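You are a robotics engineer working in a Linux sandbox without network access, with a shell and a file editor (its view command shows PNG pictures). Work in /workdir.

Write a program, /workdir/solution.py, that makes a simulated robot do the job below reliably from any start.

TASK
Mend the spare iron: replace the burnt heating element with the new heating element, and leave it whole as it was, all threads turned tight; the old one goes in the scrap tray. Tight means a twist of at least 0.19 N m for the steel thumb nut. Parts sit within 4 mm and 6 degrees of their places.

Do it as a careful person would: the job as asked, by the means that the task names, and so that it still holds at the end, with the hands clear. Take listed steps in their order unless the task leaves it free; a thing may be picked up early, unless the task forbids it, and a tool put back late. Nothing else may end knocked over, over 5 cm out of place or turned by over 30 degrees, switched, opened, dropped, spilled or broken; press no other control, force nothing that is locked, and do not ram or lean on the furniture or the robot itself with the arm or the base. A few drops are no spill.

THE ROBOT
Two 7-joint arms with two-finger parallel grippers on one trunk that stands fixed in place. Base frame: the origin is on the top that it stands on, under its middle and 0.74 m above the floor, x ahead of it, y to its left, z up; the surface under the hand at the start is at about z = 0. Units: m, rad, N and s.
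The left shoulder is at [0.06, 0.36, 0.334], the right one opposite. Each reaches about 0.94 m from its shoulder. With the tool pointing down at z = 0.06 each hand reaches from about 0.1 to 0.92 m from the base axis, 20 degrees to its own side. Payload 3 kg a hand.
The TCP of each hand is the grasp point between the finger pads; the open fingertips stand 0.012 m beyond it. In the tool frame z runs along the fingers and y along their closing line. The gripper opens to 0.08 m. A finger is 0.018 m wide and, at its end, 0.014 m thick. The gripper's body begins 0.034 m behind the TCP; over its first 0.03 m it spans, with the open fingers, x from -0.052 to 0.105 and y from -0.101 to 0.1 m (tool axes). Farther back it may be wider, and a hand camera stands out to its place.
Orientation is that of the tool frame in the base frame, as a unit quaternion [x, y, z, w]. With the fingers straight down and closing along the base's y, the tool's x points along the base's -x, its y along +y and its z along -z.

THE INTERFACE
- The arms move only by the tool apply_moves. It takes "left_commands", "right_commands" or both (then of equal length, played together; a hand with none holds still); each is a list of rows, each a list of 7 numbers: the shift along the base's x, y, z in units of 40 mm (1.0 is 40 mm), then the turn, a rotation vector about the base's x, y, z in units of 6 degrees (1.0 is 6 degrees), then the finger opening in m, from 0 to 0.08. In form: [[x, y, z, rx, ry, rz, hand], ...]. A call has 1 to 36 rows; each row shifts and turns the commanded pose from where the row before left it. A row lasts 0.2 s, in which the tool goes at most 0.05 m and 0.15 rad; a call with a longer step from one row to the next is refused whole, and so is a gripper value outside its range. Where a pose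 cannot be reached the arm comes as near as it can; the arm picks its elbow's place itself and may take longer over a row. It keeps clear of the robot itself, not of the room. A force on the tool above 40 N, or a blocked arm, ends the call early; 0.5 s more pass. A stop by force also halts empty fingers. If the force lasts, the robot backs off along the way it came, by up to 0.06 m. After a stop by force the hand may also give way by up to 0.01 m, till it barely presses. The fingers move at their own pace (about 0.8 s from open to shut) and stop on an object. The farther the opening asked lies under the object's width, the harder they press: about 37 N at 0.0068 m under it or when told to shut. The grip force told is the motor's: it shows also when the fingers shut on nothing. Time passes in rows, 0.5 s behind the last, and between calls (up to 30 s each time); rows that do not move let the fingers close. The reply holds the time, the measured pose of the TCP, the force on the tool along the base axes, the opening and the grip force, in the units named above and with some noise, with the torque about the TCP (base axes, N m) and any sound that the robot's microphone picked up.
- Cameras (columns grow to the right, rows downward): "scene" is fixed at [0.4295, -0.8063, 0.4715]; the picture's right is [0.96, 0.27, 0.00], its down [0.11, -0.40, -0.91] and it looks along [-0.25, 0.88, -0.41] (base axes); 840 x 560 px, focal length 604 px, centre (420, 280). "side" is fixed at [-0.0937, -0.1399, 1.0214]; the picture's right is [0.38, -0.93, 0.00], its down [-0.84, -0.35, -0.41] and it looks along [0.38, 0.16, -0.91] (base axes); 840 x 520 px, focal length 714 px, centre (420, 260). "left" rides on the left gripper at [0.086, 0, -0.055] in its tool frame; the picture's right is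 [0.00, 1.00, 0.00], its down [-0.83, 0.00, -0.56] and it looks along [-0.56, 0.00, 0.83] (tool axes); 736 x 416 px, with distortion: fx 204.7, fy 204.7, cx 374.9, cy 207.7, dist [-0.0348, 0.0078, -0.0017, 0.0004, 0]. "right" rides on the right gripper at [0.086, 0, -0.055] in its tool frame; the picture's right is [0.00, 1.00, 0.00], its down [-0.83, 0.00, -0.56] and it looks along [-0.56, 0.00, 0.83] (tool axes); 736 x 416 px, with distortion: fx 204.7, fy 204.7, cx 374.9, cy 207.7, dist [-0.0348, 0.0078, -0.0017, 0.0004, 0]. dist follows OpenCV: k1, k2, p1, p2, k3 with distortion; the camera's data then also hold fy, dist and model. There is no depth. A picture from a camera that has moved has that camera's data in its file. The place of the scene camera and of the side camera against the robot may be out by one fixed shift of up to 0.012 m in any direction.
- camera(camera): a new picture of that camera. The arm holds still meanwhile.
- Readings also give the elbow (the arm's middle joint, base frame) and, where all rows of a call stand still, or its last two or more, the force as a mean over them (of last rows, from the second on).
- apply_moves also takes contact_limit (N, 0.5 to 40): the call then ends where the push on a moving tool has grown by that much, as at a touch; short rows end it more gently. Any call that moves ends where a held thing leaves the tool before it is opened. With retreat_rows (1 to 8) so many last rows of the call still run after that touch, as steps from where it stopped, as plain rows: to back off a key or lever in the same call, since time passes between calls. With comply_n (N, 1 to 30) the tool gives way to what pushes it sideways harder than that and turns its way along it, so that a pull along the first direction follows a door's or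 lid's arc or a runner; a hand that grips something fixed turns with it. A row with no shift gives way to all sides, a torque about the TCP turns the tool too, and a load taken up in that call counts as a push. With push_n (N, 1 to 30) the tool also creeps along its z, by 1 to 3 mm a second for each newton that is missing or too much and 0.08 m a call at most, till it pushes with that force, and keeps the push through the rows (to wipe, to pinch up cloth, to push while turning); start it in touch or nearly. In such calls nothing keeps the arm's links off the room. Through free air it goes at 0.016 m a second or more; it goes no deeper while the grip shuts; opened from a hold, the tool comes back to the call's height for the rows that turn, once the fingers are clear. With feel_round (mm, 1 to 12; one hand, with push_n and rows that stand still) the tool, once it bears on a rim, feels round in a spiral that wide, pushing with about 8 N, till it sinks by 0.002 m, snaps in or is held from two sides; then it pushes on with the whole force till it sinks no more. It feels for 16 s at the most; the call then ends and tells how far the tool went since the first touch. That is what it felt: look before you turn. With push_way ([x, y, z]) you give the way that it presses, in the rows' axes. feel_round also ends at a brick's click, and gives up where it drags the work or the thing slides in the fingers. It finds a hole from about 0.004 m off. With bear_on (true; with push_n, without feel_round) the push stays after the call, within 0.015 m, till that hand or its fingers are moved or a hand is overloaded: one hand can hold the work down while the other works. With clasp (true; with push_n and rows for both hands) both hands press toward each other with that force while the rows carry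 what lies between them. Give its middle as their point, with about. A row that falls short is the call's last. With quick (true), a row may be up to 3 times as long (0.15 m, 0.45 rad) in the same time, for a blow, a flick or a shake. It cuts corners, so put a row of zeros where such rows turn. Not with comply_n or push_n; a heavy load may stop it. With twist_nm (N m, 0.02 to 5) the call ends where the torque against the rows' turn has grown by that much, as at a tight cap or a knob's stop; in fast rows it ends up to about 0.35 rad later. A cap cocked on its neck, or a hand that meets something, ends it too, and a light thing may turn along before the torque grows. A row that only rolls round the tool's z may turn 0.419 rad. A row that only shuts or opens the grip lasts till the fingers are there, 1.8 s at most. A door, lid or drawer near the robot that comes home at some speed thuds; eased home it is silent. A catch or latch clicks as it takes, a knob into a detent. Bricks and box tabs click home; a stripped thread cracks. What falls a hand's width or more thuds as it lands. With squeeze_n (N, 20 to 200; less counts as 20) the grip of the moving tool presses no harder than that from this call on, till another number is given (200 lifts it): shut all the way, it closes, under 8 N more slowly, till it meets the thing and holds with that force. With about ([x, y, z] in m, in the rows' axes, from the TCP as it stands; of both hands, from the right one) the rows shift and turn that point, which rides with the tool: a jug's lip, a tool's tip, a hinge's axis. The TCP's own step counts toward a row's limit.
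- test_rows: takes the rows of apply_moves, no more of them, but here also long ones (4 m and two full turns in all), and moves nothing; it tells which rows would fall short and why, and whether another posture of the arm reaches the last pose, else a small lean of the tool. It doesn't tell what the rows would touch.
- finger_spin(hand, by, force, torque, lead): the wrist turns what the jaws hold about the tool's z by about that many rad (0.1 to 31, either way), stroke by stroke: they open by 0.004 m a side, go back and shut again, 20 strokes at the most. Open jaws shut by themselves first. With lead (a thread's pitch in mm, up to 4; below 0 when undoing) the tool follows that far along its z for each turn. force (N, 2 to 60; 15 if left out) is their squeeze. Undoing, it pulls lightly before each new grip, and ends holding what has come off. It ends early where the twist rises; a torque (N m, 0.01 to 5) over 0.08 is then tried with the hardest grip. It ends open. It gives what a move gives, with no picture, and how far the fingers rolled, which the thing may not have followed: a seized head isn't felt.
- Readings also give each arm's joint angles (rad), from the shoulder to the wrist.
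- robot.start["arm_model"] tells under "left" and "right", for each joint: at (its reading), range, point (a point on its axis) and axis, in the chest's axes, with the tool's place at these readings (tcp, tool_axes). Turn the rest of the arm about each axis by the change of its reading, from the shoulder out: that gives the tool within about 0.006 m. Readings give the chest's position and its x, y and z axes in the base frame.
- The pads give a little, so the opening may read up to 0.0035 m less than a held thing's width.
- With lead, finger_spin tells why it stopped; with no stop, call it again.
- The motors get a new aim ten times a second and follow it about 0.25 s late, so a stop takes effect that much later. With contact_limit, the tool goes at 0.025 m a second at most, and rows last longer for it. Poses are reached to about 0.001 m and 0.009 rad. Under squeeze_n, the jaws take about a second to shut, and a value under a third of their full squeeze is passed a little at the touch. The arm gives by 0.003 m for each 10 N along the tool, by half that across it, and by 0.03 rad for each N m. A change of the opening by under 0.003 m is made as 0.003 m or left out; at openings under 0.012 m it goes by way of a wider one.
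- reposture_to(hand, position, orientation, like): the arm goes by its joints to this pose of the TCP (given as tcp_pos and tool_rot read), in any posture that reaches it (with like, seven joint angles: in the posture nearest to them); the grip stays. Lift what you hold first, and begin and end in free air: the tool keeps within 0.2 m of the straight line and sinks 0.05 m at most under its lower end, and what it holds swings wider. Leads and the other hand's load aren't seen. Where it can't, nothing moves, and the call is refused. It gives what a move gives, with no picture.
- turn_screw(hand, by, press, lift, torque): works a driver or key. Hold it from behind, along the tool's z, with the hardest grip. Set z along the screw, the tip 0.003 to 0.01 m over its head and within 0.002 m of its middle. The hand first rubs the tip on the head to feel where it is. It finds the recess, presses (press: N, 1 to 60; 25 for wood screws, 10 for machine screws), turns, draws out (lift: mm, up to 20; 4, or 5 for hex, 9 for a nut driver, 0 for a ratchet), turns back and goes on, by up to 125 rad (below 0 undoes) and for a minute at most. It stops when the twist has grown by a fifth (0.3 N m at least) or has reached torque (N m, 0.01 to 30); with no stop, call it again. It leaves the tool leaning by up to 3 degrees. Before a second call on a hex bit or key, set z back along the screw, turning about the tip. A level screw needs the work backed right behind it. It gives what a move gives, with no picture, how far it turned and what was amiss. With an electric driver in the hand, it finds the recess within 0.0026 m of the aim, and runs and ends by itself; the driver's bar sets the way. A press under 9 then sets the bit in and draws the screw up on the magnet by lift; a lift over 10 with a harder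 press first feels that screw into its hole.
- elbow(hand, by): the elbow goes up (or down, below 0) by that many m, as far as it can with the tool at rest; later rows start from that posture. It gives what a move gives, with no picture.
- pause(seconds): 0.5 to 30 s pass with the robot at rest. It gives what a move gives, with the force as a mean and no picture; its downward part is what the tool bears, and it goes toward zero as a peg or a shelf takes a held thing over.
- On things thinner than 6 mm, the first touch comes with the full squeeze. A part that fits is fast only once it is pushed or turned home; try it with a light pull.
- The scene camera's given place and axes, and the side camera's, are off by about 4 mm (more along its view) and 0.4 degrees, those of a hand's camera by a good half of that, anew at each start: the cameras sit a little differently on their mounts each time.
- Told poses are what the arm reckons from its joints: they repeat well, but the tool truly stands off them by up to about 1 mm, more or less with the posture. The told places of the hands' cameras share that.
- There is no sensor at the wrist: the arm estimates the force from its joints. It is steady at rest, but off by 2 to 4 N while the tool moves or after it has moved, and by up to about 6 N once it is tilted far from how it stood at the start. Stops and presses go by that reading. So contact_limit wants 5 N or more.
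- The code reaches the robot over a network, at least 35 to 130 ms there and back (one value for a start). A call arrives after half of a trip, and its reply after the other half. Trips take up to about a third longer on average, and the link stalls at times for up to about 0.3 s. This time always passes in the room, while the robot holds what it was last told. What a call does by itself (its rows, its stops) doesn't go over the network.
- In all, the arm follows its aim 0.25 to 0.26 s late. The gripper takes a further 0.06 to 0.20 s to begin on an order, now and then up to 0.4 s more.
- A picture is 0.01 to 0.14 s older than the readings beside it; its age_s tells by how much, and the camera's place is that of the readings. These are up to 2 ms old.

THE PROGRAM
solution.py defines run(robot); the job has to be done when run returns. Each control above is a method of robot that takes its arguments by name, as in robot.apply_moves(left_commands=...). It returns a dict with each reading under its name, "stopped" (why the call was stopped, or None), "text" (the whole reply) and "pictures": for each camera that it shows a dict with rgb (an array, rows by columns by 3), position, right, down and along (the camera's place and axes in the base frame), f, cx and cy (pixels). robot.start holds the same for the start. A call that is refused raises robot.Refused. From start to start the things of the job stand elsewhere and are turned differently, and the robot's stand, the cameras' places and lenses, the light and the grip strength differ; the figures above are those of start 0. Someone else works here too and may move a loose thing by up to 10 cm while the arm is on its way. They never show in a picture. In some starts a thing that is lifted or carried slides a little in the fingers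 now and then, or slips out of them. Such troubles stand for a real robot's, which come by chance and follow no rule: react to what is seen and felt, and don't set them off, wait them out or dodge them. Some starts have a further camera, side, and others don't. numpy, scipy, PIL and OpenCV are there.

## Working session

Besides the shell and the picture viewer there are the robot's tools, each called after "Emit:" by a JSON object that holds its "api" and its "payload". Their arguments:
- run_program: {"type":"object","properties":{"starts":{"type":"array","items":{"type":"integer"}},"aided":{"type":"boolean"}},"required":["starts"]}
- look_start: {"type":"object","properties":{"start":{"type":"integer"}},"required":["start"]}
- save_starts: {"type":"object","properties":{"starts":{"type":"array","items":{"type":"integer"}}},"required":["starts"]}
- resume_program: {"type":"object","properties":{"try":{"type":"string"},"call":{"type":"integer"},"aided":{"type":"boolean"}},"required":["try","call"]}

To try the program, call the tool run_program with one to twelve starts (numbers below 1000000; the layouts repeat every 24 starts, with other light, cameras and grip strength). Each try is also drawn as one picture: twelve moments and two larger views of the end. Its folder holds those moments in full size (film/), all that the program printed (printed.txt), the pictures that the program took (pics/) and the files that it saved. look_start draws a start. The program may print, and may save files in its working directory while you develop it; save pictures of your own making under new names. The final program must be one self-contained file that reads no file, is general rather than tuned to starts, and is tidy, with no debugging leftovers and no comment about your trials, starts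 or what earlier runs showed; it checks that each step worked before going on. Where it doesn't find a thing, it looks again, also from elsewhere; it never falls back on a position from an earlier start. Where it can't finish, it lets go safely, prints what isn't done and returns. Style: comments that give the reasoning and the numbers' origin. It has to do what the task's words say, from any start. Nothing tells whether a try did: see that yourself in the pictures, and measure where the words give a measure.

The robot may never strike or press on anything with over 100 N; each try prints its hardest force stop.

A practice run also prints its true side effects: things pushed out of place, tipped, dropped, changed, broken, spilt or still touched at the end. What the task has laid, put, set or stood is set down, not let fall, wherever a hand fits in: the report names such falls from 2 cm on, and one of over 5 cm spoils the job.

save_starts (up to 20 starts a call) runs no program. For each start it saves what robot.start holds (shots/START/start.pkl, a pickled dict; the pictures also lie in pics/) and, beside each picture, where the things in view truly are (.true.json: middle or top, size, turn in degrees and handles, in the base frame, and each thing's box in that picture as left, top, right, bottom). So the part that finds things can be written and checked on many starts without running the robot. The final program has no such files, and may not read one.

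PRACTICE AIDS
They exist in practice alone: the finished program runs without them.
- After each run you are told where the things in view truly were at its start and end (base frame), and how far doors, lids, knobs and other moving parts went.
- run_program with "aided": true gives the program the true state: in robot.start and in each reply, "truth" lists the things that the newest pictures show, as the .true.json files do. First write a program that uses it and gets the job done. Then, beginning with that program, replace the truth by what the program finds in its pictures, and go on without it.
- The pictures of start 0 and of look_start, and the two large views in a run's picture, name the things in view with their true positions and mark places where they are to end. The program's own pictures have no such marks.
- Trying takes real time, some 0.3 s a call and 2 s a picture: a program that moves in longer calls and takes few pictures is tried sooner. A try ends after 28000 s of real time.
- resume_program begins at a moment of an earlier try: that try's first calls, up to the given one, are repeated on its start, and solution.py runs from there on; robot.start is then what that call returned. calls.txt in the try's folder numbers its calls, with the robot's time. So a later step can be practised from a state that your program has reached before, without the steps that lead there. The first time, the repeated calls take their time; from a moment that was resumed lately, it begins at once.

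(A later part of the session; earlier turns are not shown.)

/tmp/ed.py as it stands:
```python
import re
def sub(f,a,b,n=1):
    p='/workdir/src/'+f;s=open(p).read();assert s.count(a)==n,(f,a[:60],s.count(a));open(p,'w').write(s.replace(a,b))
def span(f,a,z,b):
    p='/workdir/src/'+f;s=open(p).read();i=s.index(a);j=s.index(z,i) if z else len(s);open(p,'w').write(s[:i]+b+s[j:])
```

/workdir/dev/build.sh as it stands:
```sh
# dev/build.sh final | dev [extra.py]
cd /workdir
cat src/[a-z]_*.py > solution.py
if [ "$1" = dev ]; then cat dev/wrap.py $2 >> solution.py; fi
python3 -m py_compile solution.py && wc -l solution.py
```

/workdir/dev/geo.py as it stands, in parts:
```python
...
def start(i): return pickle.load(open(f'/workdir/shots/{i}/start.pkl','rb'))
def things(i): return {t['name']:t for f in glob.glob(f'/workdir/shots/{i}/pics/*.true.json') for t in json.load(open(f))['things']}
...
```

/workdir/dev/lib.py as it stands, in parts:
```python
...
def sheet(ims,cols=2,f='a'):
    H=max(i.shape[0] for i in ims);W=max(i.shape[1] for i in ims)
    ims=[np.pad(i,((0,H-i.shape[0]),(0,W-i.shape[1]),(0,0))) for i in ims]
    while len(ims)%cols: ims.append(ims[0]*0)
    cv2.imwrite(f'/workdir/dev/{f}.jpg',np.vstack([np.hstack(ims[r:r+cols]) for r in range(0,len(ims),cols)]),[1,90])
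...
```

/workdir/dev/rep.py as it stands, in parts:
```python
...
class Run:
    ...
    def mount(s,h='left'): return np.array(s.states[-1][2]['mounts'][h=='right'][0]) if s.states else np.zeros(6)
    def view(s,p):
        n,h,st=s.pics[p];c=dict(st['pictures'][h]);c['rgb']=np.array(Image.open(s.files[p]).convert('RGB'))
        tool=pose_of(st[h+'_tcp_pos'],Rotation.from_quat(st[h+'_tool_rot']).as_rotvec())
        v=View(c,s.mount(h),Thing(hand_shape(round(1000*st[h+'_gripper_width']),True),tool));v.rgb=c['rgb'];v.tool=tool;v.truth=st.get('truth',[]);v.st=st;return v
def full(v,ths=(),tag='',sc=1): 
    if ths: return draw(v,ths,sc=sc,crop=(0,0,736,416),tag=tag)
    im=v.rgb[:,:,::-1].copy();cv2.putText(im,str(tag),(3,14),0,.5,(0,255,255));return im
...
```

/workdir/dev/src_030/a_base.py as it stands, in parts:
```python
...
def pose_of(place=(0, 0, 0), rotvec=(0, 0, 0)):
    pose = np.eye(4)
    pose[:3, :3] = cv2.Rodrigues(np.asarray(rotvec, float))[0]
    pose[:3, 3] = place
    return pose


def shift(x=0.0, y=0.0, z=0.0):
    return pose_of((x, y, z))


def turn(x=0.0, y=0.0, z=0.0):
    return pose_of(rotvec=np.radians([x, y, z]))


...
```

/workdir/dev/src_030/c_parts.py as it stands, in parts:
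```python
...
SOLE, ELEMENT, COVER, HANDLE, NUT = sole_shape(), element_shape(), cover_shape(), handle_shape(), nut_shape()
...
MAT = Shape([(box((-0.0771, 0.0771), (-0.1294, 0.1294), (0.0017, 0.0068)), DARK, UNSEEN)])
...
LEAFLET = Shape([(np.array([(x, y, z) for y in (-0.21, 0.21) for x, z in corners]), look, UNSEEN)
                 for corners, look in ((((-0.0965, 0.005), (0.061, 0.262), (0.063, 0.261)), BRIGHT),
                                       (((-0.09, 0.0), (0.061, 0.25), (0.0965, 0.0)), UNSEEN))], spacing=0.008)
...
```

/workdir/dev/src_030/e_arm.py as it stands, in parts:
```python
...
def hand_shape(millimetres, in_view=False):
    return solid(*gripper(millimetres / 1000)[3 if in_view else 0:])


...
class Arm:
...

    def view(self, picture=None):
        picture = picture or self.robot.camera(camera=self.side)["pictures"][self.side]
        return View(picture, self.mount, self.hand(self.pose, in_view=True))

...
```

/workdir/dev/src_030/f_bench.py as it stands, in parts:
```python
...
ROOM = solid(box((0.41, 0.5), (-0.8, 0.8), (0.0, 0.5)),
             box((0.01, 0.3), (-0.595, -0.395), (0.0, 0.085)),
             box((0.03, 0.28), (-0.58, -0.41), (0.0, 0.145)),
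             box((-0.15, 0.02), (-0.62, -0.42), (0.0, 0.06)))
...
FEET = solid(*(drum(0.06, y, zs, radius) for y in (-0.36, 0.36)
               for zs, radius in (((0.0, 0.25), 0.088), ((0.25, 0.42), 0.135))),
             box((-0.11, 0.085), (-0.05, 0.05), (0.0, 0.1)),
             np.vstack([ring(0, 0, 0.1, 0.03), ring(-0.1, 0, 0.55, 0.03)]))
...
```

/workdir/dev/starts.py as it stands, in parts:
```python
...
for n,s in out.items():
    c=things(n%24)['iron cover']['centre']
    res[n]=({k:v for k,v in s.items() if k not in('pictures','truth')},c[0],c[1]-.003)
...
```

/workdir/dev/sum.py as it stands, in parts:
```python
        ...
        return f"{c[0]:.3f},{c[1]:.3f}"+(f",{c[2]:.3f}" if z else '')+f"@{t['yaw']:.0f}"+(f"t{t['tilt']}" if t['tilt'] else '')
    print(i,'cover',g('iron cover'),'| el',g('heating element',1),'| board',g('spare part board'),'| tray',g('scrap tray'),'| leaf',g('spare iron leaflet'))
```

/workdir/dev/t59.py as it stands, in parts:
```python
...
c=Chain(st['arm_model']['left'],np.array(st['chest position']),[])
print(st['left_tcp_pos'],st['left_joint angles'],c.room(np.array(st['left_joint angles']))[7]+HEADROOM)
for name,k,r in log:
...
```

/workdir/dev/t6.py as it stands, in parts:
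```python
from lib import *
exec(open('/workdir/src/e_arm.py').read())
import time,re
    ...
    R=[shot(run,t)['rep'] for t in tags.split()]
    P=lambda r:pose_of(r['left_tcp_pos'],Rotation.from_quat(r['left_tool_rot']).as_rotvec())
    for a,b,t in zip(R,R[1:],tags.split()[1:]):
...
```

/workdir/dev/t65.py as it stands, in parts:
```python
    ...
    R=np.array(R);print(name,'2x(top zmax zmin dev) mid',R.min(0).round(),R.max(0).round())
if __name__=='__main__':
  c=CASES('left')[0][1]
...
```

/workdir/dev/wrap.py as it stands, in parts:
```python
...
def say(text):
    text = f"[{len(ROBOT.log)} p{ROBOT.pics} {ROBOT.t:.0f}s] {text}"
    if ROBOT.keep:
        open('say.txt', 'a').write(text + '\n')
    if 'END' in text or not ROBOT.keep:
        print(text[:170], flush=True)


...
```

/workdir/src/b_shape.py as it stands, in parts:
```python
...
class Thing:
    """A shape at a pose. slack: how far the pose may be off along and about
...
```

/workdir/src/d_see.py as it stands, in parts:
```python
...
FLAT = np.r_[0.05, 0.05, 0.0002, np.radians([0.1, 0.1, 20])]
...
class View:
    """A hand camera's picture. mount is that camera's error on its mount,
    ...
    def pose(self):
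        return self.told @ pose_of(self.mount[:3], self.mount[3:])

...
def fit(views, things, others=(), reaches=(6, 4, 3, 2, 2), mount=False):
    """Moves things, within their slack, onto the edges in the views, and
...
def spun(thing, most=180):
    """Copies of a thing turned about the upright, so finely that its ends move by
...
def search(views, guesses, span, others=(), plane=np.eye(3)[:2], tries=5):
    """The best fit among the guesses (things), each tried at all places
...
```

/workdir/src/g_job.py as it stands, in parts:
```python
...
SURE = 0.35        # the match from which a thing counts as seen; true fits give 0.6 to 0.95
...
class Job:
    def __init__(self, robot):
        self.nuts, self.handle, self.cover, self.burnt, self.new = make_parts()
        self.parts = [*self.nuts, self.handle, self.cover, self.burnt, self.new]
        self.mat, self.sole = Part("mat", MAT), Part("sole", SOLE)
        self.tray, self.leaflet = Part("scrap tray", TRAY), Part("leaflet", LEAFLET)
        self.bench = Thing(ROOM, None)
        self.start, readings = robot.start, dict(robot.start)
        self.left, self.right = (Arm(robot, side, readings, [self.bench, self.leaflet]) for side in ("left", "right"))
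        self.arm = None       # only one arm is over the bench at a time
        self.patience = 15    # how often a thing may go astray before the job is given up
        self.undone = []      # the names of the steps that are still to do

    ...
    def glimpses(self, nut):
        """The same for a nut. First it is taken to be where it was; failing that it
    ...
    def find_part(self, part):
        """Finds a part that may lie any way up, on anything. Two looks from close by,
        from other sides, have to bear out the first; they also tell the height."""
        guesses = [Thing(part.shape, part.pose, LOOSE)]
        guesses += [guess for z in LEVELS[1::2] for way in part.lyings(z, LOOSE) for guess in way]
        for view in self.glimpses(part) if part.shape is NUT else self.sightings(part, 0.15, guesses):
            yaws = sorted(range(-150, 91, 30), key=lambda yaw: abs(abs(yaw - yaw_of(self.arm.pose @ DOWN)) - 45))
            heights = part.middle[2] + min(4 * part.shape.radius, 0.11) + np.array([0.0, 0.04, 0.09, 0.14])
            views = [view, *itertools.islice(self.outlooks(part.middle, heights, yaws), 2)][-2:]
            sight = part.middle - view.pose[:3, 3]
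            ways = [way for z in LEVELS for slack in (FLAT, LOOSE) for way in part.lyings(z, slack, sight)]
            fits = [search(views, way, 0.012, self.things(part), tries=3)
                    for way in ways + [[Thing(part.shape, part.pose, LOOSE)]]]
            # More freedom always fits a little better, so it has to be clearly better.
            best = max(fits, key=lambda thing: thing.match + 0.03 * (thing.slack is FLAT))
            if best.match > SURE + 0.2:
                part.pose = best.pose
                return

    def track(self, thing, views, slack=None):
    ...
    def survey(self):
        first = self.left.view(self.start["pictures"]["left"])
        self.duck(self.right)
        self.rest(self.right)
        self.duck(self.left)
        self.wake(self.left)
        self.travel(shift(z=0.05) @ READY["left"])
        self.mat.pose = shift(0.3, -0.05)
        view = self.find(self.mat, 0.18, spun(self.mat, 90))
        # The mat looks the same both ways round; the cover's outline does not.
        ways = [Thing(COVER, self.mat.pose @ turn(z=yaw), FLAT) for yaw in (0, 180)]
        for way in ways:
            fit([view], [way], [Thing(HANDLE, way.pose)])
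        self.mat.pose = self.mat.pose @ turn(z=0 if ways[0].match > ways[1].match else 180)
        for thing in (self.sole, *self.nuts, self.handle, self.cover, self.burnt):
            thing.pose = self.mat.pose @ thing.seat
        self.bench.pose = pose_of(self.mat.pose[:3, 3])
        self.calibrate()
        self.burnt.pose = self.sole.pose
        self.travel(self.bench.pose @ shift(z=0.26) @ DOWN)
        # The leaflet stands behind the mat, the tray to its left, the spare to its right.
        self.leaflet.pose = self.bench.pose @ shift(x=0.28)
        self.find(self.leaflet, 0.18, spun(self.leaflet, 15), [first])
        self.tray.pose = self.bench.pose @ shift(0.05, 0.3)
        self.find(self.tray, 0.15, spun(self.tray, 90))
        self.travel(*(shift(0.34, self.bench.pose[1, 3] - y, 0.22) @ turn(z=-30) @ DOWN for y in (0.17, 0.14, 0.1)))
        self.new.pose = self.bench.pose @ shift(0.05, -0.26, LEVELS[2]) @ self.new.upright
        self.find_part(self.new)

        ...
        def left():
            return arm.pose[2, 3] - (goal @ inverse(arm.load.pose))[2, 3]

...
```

```bash
cd /workdir; mkdir -p dev/data/032_103; cp -r runs/032_start103/pics dev/data/032_103/; ls runs/032_start103/pics | head -12 | tr '\n' ' '; for d in runs/02[5-9]_* runs/03*; do [ -f $d/say.txt ] && echo -n "${d#*start}:$(awk '/calibrated left/{f=1} f&&/search span/{for(i=1;i<=NF;i++)if($i=="match")printf "%s,",$(i+1)} /found leaflet/{for(i=1;i<=NF;i++)if($i=="ERR")printf "%s%s",$(i+1),$(i+2);exit}' $d/say.txt) "; done; echo; sed -n 1,40p dev/rep.py | cut -c1-220; grep -A8 '^def draw\|^def sheet' dev/lib.py | cut -c1-200
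```

```text
000_left.json 000_left.png 000_right.json 000_right.png 000_scene.json 000_scene.png 000_side.json 000_side.png 016_left.json 016_left.png 019_left.json 019_left.png 0:0.73,[1.0,0.5, 14:0.80,[0.2,-0.8, 17:0.77,[-0.5,-0.4, 2:0.72,[0.1,0.1, 20:0.77,[-1.4,-1.7, 21:0.74,[2.3,0.4, 22:0.64,[-0.5,-2.0, 3:0.74,[1.7,1.7, 7:0.67,[0.2,1.5, 9:0.65,[0.1,-0.5, 2: 10:0.77,[1.8,2.1, 12:0.64,[0.1,-1.0, 13:0.68,[0.1,0.2, 15:0.78,[1.4,-1.1, 16:0.81,[-0.4,0.6, 19:0.64,[0.2,0.6, 2:0.73,[0.1,-0.1, 20:0.75,[-1.2,-1.5, 4:0.68,[0.8,1.8, 7:0.67,[0.0,1.5, 8:0.59,[2.1,1.7, 9:0.65,[0.5,-0.6, 10:0.77,[1.9,1.9, 11:0.68,[1.1,2.3, 12:0.63,[-0.7,-1.1, 13:0.68,[0.4,0.5, 18:0.69,[0.9,0.5, 19:0.67,[0.2,0.5, 23:0.80,[-0.1,0.2, 4:0.68,[0.8,1.8, 5:0.80,[0.8,0.8, 7:0.68,[-0.1,1.5, 8:0.57,[2.4,1.8, 10:0.77,[2.0,2.2, 12:0.65,[-0.5,-1.1, 24:0.64,[1.1,-0.4, 26:0.71,[-0.1,0.9, 28:0.70,[-0.6,2.2, 29:0.58,[-0.1,1.4, 32:0.80,[2.6,1.5, 33:0.74,[1.1,-0.9, 36:0.69,[1.2,-1.2, 4:0.68,[0.9,1.9, 5:0.81,[0.8,0.9, 8:0.58,[2.4,1.8, 100:0.61,[0.6,0.6, 101:0.64,[2.4,1.4, 102:0.85,[1.0,0.2, 103: 104:0.73,[0.7,2.2, 105:0.69,[1.7,-0.9, 106:0.82,[1.1,1.3, 107:0.70,[1.5,1.0, 108:0.79,[-0.4,-1.3, 109:0.75,[-1.2,0.2, 110:0.70,[1.5,-0.9, 111:0.66,[-0.3,-0.1, 103:0.43,0.35,0.36,0.38,0.36,0.39,0.00,0.38,0.22,0.34,0.37,0.48,[-119.6,313.7, 2405:0.56,[-3.2,-0.3, 2479:0.54,[5.8,-111.2, 
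import sys,glob,pickle
sys.path.insert(0,'/workdir/dev')
from lib import *
from PIL import Image
class Run:
    def __init__(s,name):
        s.d=sorted(glob.glob(f'/workdir/runs/{name}*'))[0] if 'start' not in name else f'/workdir/runs/{name}'
        s.start,s.log,s.states=pickle.load(open(s.d+'/log.pkl','rb'))
        files=[f for f in sorted(glob.glob(s.d+'/pics/*.png'),key=lambda f:int(f.split('/')[-1].split('_')[0])) if not f.split('/')[-1].startswith('000')]
        s.pics=[None];st=dict(s.start);s.reads=[]
        for n,(name,k,r) in enumerate(s.log):
            st={**st,**r};s.reads.append(st)
            if r.get('pictures'): s.pics.append((n+1,k['camera'],st))
        s.files=[None]+files[len(files)-(len(s.pics)-1):] if len(files)>=len(s.pics)-1 else None
    def mount(s,h='left'): return np.array(s.states[-1][2]['mounts'][h=='right'][0]) if s.states else np.zeros(6)
    def view(s,p):
        n,h,st=s.pics[p];c=dict(st['pictures'][h]);c['rgb']=np.array(Image.open(s.files[p]).convert('RGB'))
        tool=pose_of(st[h+'_tcp_pos'],Rotation.from_quat(st[h+'_tool_rot']).as_rotvec())
        v=View(c,s.mount(h),Thing(hand_shape(round(1000*st[h+'_gripper_width']),True),tool));v.rgb=c['rgb'];v.tool=tool;v.truth=st.get('truth',[]);v.st=st;return v
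def full(v,ths=(),tag='',sc=1): 
    if ths: return draw(v,ths,sc=sc,crop=(0,0,736,416),tag=tag)
    im=v.rgb[:,:,::-1].copy();cv2.putText(im,str(tag),(3,14),0,.5,(0,255,255));return im
exec(open('/workdir/src/g_job.py').read(),globals())
def job_at(r,call,state=-1):
    class Rb: start={**r.start,**{k:v for k,v in r.reads[call-1].items() if k!='pictures'}}
    j=Job(Rb);s=r.states[state][2]
    for t,p in zip((j.bench,j.mat,j.sole,j.tray,j.leaflet,*j.parts),s['poses']): t.pose=None if p is None else np.array(p)
    for a,m in zip((j.left,j.right),s['mounts']): a.mount[:]=m[0];a.calibrated=m[1];a.opening=m[2]
    j.arm=j.left
    return j
def draw(v,ths,others=(),sc=3,crop=None,pad=12,tag=''):
    E=[v.edges(t,[o for o in (*ths,*others) if o is not t]) for t in ths]
    px=np.vstack([e[1] for e in E]);lk=np.concatenate([e[3] for e in E])
    if crop is None:
        if len(px)==0: crop=(0,0,736,416)
        else: crop=(*np.maximum(px.min(0)-pad,0).astype(int),*np.minimum(px.max(0)+pad,[736,416]).astype(int))
    if sc>20: sc=sc/max(crop[2]-crop[0],crop[3]-crop[1])
    im=cv2.resize(v.rgb[crop[1]:crop[3],crop[0]:crop[2],::-1],None,fx=sc,fy=sc,interpolation=cv2.INTER_CUBIC)
    im=(255*(im/255.)**0.75).astype(np.uint8)
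--
def sheet(ims,cols=2,f='a'):
    H=max(i.shape[0] for i in ims);W=max(i.shape[1] for i in ims)
    ims=[np.pad(i,((0,H-i.shape[0]),(0,W-i.shape[1]),(0,0))) for i in ims]
    while len(ims)%cols: ims.append(ims[0]*0)
    cv2.imwrite(f'/workdir/dev/{f}.jpg',np.vstack([np.hstack(ims[r:r+cols]) for r in range(0,len(ims),cols)]),[1,90])
def ortho(v,pose,xs,ys,z,res=0.0003,grid=0.01):
    # rows = x, cols = y in the frame `pose`
    X,Y=np.meshgrid(np.arange(xs[0],xs[1],res),np.arange(ys[0],ys[1],res),indexing='ij')
    px=v.project(carry(pose,np.stack([X,Y,X*0+z],-1))).astype(np.float32)
```

```bash
cd /workdir/dev; for s in 2479 2405; do mkdir -p data/032_$s; cp -r ../runs/032_start$s/pics data/032_$s/; done; cat > t67.py <<'E'
from rep import *
from geo import things
T=lambda t:pose_of((*t['centre'][:2],0))@turn(z=t['yaw']+90)
def setup(name):
    r=Run(name);n=int(name.split('start')[1]);th=things(n%24);leaf=Thing(LEAFLET,T(th['spare iron leaflet']),FLAT)
    if not r.states:
        l=[x for x in open(r.d+'/say.txt') if 'calibrated left' in x][0].split('left ')[1].replace('[',' ').replace(']',' ').split()[:6];m=np.array(l,float)*np.repeat([.001,np.pi/180],3);r.mount=lambda h='left':m
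    st=r.start;c=st['pictures']['left'];tool=pose_of(st['left_tcp_pos'],Rotation.from_quat(st['left_tool_rot']).as_rotvec())
    first=View(c,r.mount(),Thing(hand_shape(80,True),tool));first.rgb=c['rgb']
    mat=pose_of(np.array([*th['iron cover']['centre'][:2],0])-[0,.003,0])
    return r,leaf,first,mat
if __name__=='__main__':
    ims=[]
    for name,ps in(('032_start103',(5,4)),('032_start2479',(5,2))):
        r,leaf,first,mat=setup(name)
        for v in [first]+[r.view(p) for p in ps]:
            t=Thing(LEAFLET,leaf.pose,FLAT*.02);fit([v],[t]);ims.append(full(v,[leaf],f'{t.match:.2f} {t.seen:.0f}',.7))
    sheet(ims,3)
E
OMP_NUM_THREADS=1 python3 t67.py
```

```text
Traceback (most recent call last):
  File "/workdir/dev/t67.py", line 1, in <module>
    from rep import *
  File "/workdir/dev/rep.py", line 3, in <module>
    from lib import *
  File "/workdir/dev/lib.py", line 11, in <module>
    COL={ANY:(0,255,255),DARK:(0,255,0),BRIGHT:(255,255,0),RED:(255,0,0),BRASS:(255,0,255)}
                                                                         ^^^^^
NameError: name 'BRASS' is not defined
```

View /workdir/dev/a.jpg

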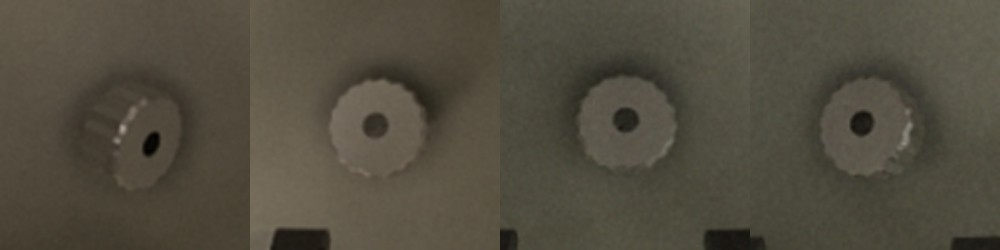

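```bash
cd /workdir/dev; sed -i 's/,BRASS:(255,0,255)//' lib.py; OMP_NUM_THREADS=1 python3 t67.py
```

```text
(no output)
```

View /workdir/dev/a.jpg

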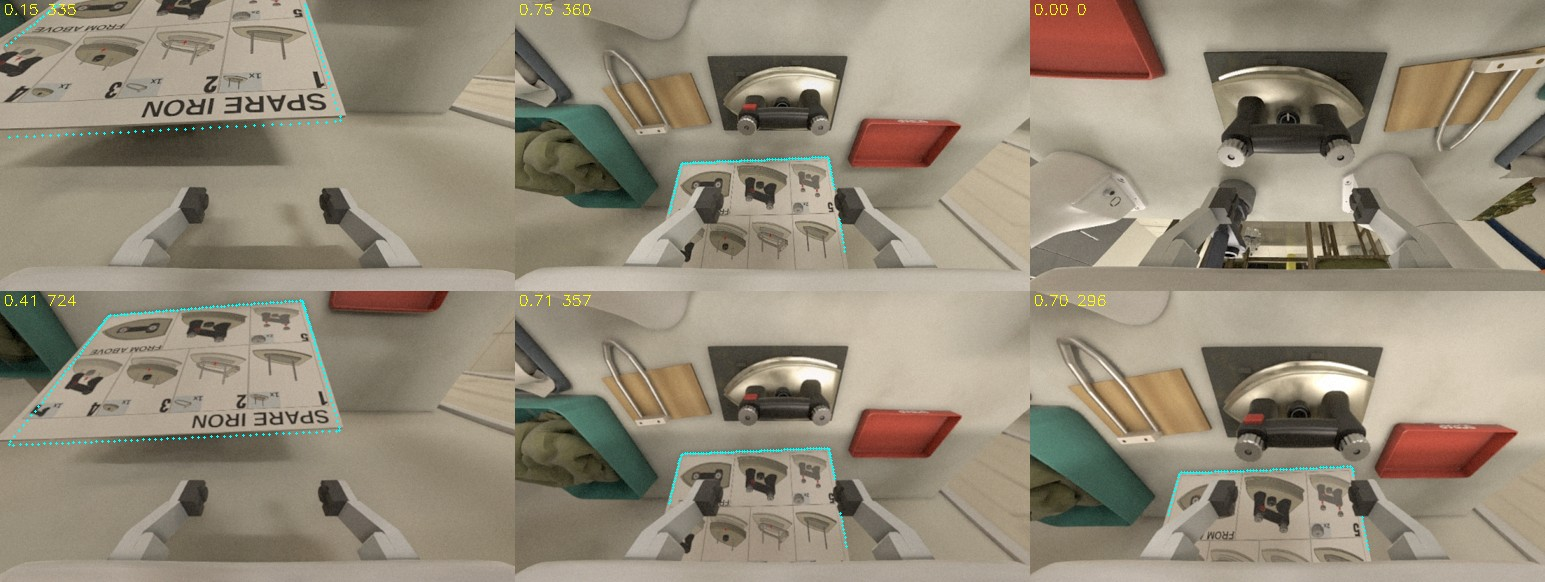

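```bash
cd /workdir/dev; cat > t68.py <<'E'
from t67 import *
import os,time
names=[os.path.basename(d) for d in sorted(glob.glob('/workdir/runs/03[02]_*')) if '030_start103' not in d]
for name in names[int(sys.argv[1])::2]:
    r,leaf,first,mat=setup(name);others=[Thing(FEET,np.eye(4)),Thing(ROOM,mat)]+[Thing(s,mat) for s in(MAT,SOLE,COVER,HANDLE)]
    o=[]
    for ps in((5,),(1,5),(1,2,3,5)):
        vs=[r.view(p) for p in ps];g=Thing(LEAFLET,mat@shift(x=.28),FLAT)
        f=search(vs,spun(g,15),.18,others)
        rivals=[Thing(LEAFLET,leaf.pose@shift(y=y),FLAT) for y in np.arange(-.12,.125,.02) if abs(y)>.03]
        for t in rivals:fit(vs,[t],others)
        rv=max(t.match for t in rivals if np.linalg.norm(t.middle-leaf.middle)>.02)
        o.append(f"m{f.match:.2f} r{rv:.2f} s{f.seen:.0f} e{np.linalg.norm(f.middle-leaf.middle)*1000:.0f}")
    print(name[9:],' | '.join(o),flush=True)
E
(OMP_NUM_THREADS=1 python3 t68.py 0 > d1.txt & OMP_NUM_THREADS=1 python3 t68.py 1 > d2.txt; wait); cat d1.txt d2.txt
```

```text
100 m0.79 r0.65 s348 e2 | m0.78 r0.60 s722 e2 | m0.78 r0.64 s1245 e2
102 m0.87 r0.65 s291 e2 | m0.84 r0.65 s627 e2 | m0.88 r0.69 s1057 e2
105 m0.71 r0.63 s392 e4 | m0.73 r0.58 s852 e3 | m0.74 r0.62 s1346 e3
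107 m0.85 r0.64 s295 e3 | m0.78 r0.59 s750 e3 | m0.80 r0.62 s1184 e3
109 m0.90 r0.62 s263 e3 | m0.77 r0.58 s643 e4 | m0.82 r0.61 s1022 e4
111 m0.77 r0.70 s333 e1 | m0.78 r0.64 s751 e2 | m0.81 r0.71 s1177 e1
2405 m0.86 r0.66 s316 e1 | m0.84 r0.61 s698 e1 | m0.87 r0.68 s1156 e1
101 m0.83 r0.65 s316 e6 | m0.79 r0.60 s680 e5 | m0.76 r0.64 s1158 e5
104 m0.84 r0.70 s307 e2 | m0.76 r0.60 s755 e3 | m0.79 r0.67 s1158 e3
106 m0.92 r0.64 s233 e2 | m0.81 r0.60 s661 e3 | m0.80 r0.65 s1029 e2
108 m0.82 r0.73 s392 e1 | m0.78 r0.73 s848 e1 | m0.83 r0.75 s1365 e0
110 m0.88 r0.65 s291 e3 | m0.81 r0.61 s695 e2 | m0.85 r0.66 s1121 e2
103 m0.77 r0.71 s361 e1 | m0.78 r0.57 s824 e0 | m0.81 r0.64 s1282 e0
2479 m0.75 r0.70 s357 e2 | m0.74 r0.56 s829 e1 | m0.77 r0.64 s1289 e1
```

```bash
cd /workdir/dev; cat > /tmp/e.py <<'E'
from ed import *
sub('g_job.py','''        first = self.left.view(self.start["pictures"]["left"])
''','')
sub('g_job.py','spun(self.leaflet, 15), [first])','spun(self.leaflet, 15), [view])')
sub('g_job.py','self.start, readings = robot.start, dict(robot.start)','readings = dict(robot.start)')
sub('e_arm.py','''    def view(self, picture=None):
        picture = picture or self.robot''','''    def view(self):
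        picture = self.robot''')
E
PYTHONPATH=. python3 /tmp/e.py; grep -n 'self.start' ../src/*.py
cat > t69.py <<'E'
import glob,re,collections,sys
M=collections.defaultdict(list)
for f in sorted(glob.glob('/workdir/runs/0[23]*/say.txt')):
    n=f.split('/')[3]
    if n<'029':continue
    n=n[1:3]+'_'+n[9:];prev=None
    for l in open(f):
        if m:=re.search(r'search span.*match ([\d.]+)',l):prev=float(m[1])
        if m:=re.search(r'found (mat|scrap tray) ',l):M['find '+m[1]].append((prev,n))
        if m:=re.search(r'found part ([a-z ]+) 0:([\d.]+) 52:([\d.]+) 90:([\d.]+) 180:([\d.]+)',l):M['part '+m[1].split()[-1]].append((max(map(float,m.groups()[1:])),n))
        if m:=re.search(r'track ([a-z ]+) n\d m ([\d.]+) s (\d+)',l):
            if int(m[3])>25:M['track '+m[1].replace('rear ','').replace('front ','')].append((float(m[2]),n+'s'+m[3]))
        if m:=re.search(r'weigh ([a-z ]+) (SLID )?m ([\d.]+)',l):
            if float(m[3]):M['weigh '+m[1].replace('rear ','').replace('front ','')].append((float(m[3]),n))
        if m:=re.search(r'stroke [a-z ]+ m ([\d.]+)',l):M['stroke'].append((float(m[1]),n))
        if m:=re.search(r'calibrated.* mat ([\d.]+) sole',l):M['calib'].append((float(m[1]),n))
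for k,v in sorted(M.items()):v.sort();print(k,len(v),'med',v[len(v)//2][0],' '.join(f'{a}@{b}' for a,b in v[:4]))
E
python3 t69.py
```

```text
calib 41 med 0.97 0.96@30_105 0.97@29_10 0.97@29_24 0.97@29_26
find mat 26 med 0.8 0.6@30_100 0.64@29_10 0.64@29_5 0.65@29_33
find scrap tray 26 med 0.84 0.62@30_100 0.73@29_4 0.74@29_29 0.77@29_28
part cover 18 med 0.63 0.59@29_26 0.61@29_26 0.61@29_26 0.61@29_26
part element 42 med 0.68 0.55@29_24 0.58@29_26 0.58@29_33 0.59@29_36
part handle 23 med 0.73 0.65@29_8 0.66@29_8 0.7@29_8 0.71@29_33
part nut 93 med 0.71 0.59@29_10 0.6@29_8 0.61@29_8 0.63@29_12
stroke 562 med 0.79 0.62@29_29 0.67@29_26 0.68@30_109 0.69@29_26
track burnt element 73 med 0.87 0.78@29_26s964 0.8@30_102s981 0.81@29_24s959 0.81@29_26s911
track cover 186 med 0.8 0.6@29_26s1049 0.63@30_111s1014 0.64@29_12s539 0.66@30_100s335
track handle 140 med 0.73 0.57@29_5s708 0.57@30_101s672 0.58@30_106s652 0.58@30_111s675
track new element 96 med 0.75 0.47@29_28s1168 0.5@29_24s1161 0.52@29_33s972 0.52@30_105s945
track nut 507 med 0.77 0.43@29_26s232 0.43@29_8s220 0.44@29_26s232 0.47@29_8s191
track scrap tray 31 med 0.86 0.72@29_5s384 0.74@29_26s376 0.74@30_109s380 0.79@30_108s376
track sole 211 med 0.88 0.62@29_12s671 0.63@29_28s86 0.63@30_108s652 0.68@30_104s157
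weigh burnt element 41 med 0.88 0.79@29_26 0.84@29_24 0.84@29_26 0.84@29_5
weigh cover 156 med 0.75 0.65@29_26 0.67@29_26 0.68@29_36 0.68@30_108
weigh handle 156 med 0.68 0.61@29_36 0.61@29_8 0.62@30_104 0.63@29_26
weigh new element 138 med 0.81 0.58@29_33 0.6@30_105 0.61@29_26 0.61@29_33
weigh nut 260 med 0.79 0.56@29_12 0.57@29_12 0.62@29_8 0.62@29_8
```

```bash
cd /workdir/dev; for d in ../runs/029_* ../runs/030_*; do echo -n "${d#*start}:$(awk '/found scrap/{f=1} f&&/search span/{for(i=1;i<=NF;i++)if($i=="match")printf "%s,",$(i+1)} /found part new/{print ">" substr($8,3);exit}' $d/say.txt) "; done; echo; cat > /tmp/e.py <<'E'
from ed import *
sub('g_job.py','''        for view in self.glimpses(part) if part.shape is NUT else''','''        enough = SURE + 0.2
        for view in self.glimpses(part) if part.shape is NUT else''')
sub('g_job.py','''            if best.match > SURE + 0.2:
                part.pose = best.pose
                return
''','''            if best.match > enough:
                part.pose = best.pose
                return
            # Odd specks can nearly pass for a nut. A larger part that keeps falling short is only badly lit.
            if part.shape is not NUT:
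                enough = max(enough - 0.04, SURE + 0.1)
''')
E
PYTHONPATH=. python3 /tmp/e.py; (OMP_NUM_THREADS=1 timeout 560 python3 dry.py $(seq 0 11) > d1.txt 2>&1 &  OMP_NUM_THREADS=1 timeout 560 python3 dry.py $(seq 12 23) > d2.txt 2>&1; wait); cat d1.txt d2.txt | grep -c ' ok ';  cat d1.txt d2.txt | grep -v ' ok ' | cut -c1-200 | head
```

```text
10:0.71,>0.60 12:0.72,>0.79 24:0.67,>0.69 26:0.66,>0.58 28:0.71,>0.68 29:0.68,>0.68 32:0.74,>0.68 33:0.71,>0.66 36:0.67,>0.59 4:0.70,>0.68 5:0.75,>0.76 8:0.64,>0.68 100:0.70,>0.67 101:0.77,>0.65 102:0.62,>0.64 103: 104:0.72,>0.72 105:0.72,>0.66 106:0.66,>0.67 107:0.72,>0.69 108:0.75,>0.68 109:0.70,>0.70 110:0.69,>0.68 111:0.69,>0.68 
24
```

```bash
cd /workdir; sh dev/build.sh final; grep -n '.\{121,\}' solution.py | cut -c1-80; grep -nE 'print|open\(|pickle|truth' solution.py; rm -rf dev/src_033; cp -r src dev/src_033; cp solution.py dev/final_033.py; md5sum solution.py
```

```text
1767 solution.py
1764:        print(f"Stopped because {trouble}. Not done: {'; '.join(job.undone)}.")
0b1fa5f64e8ebd77e423c3e1c726fdfa  solution.py
```

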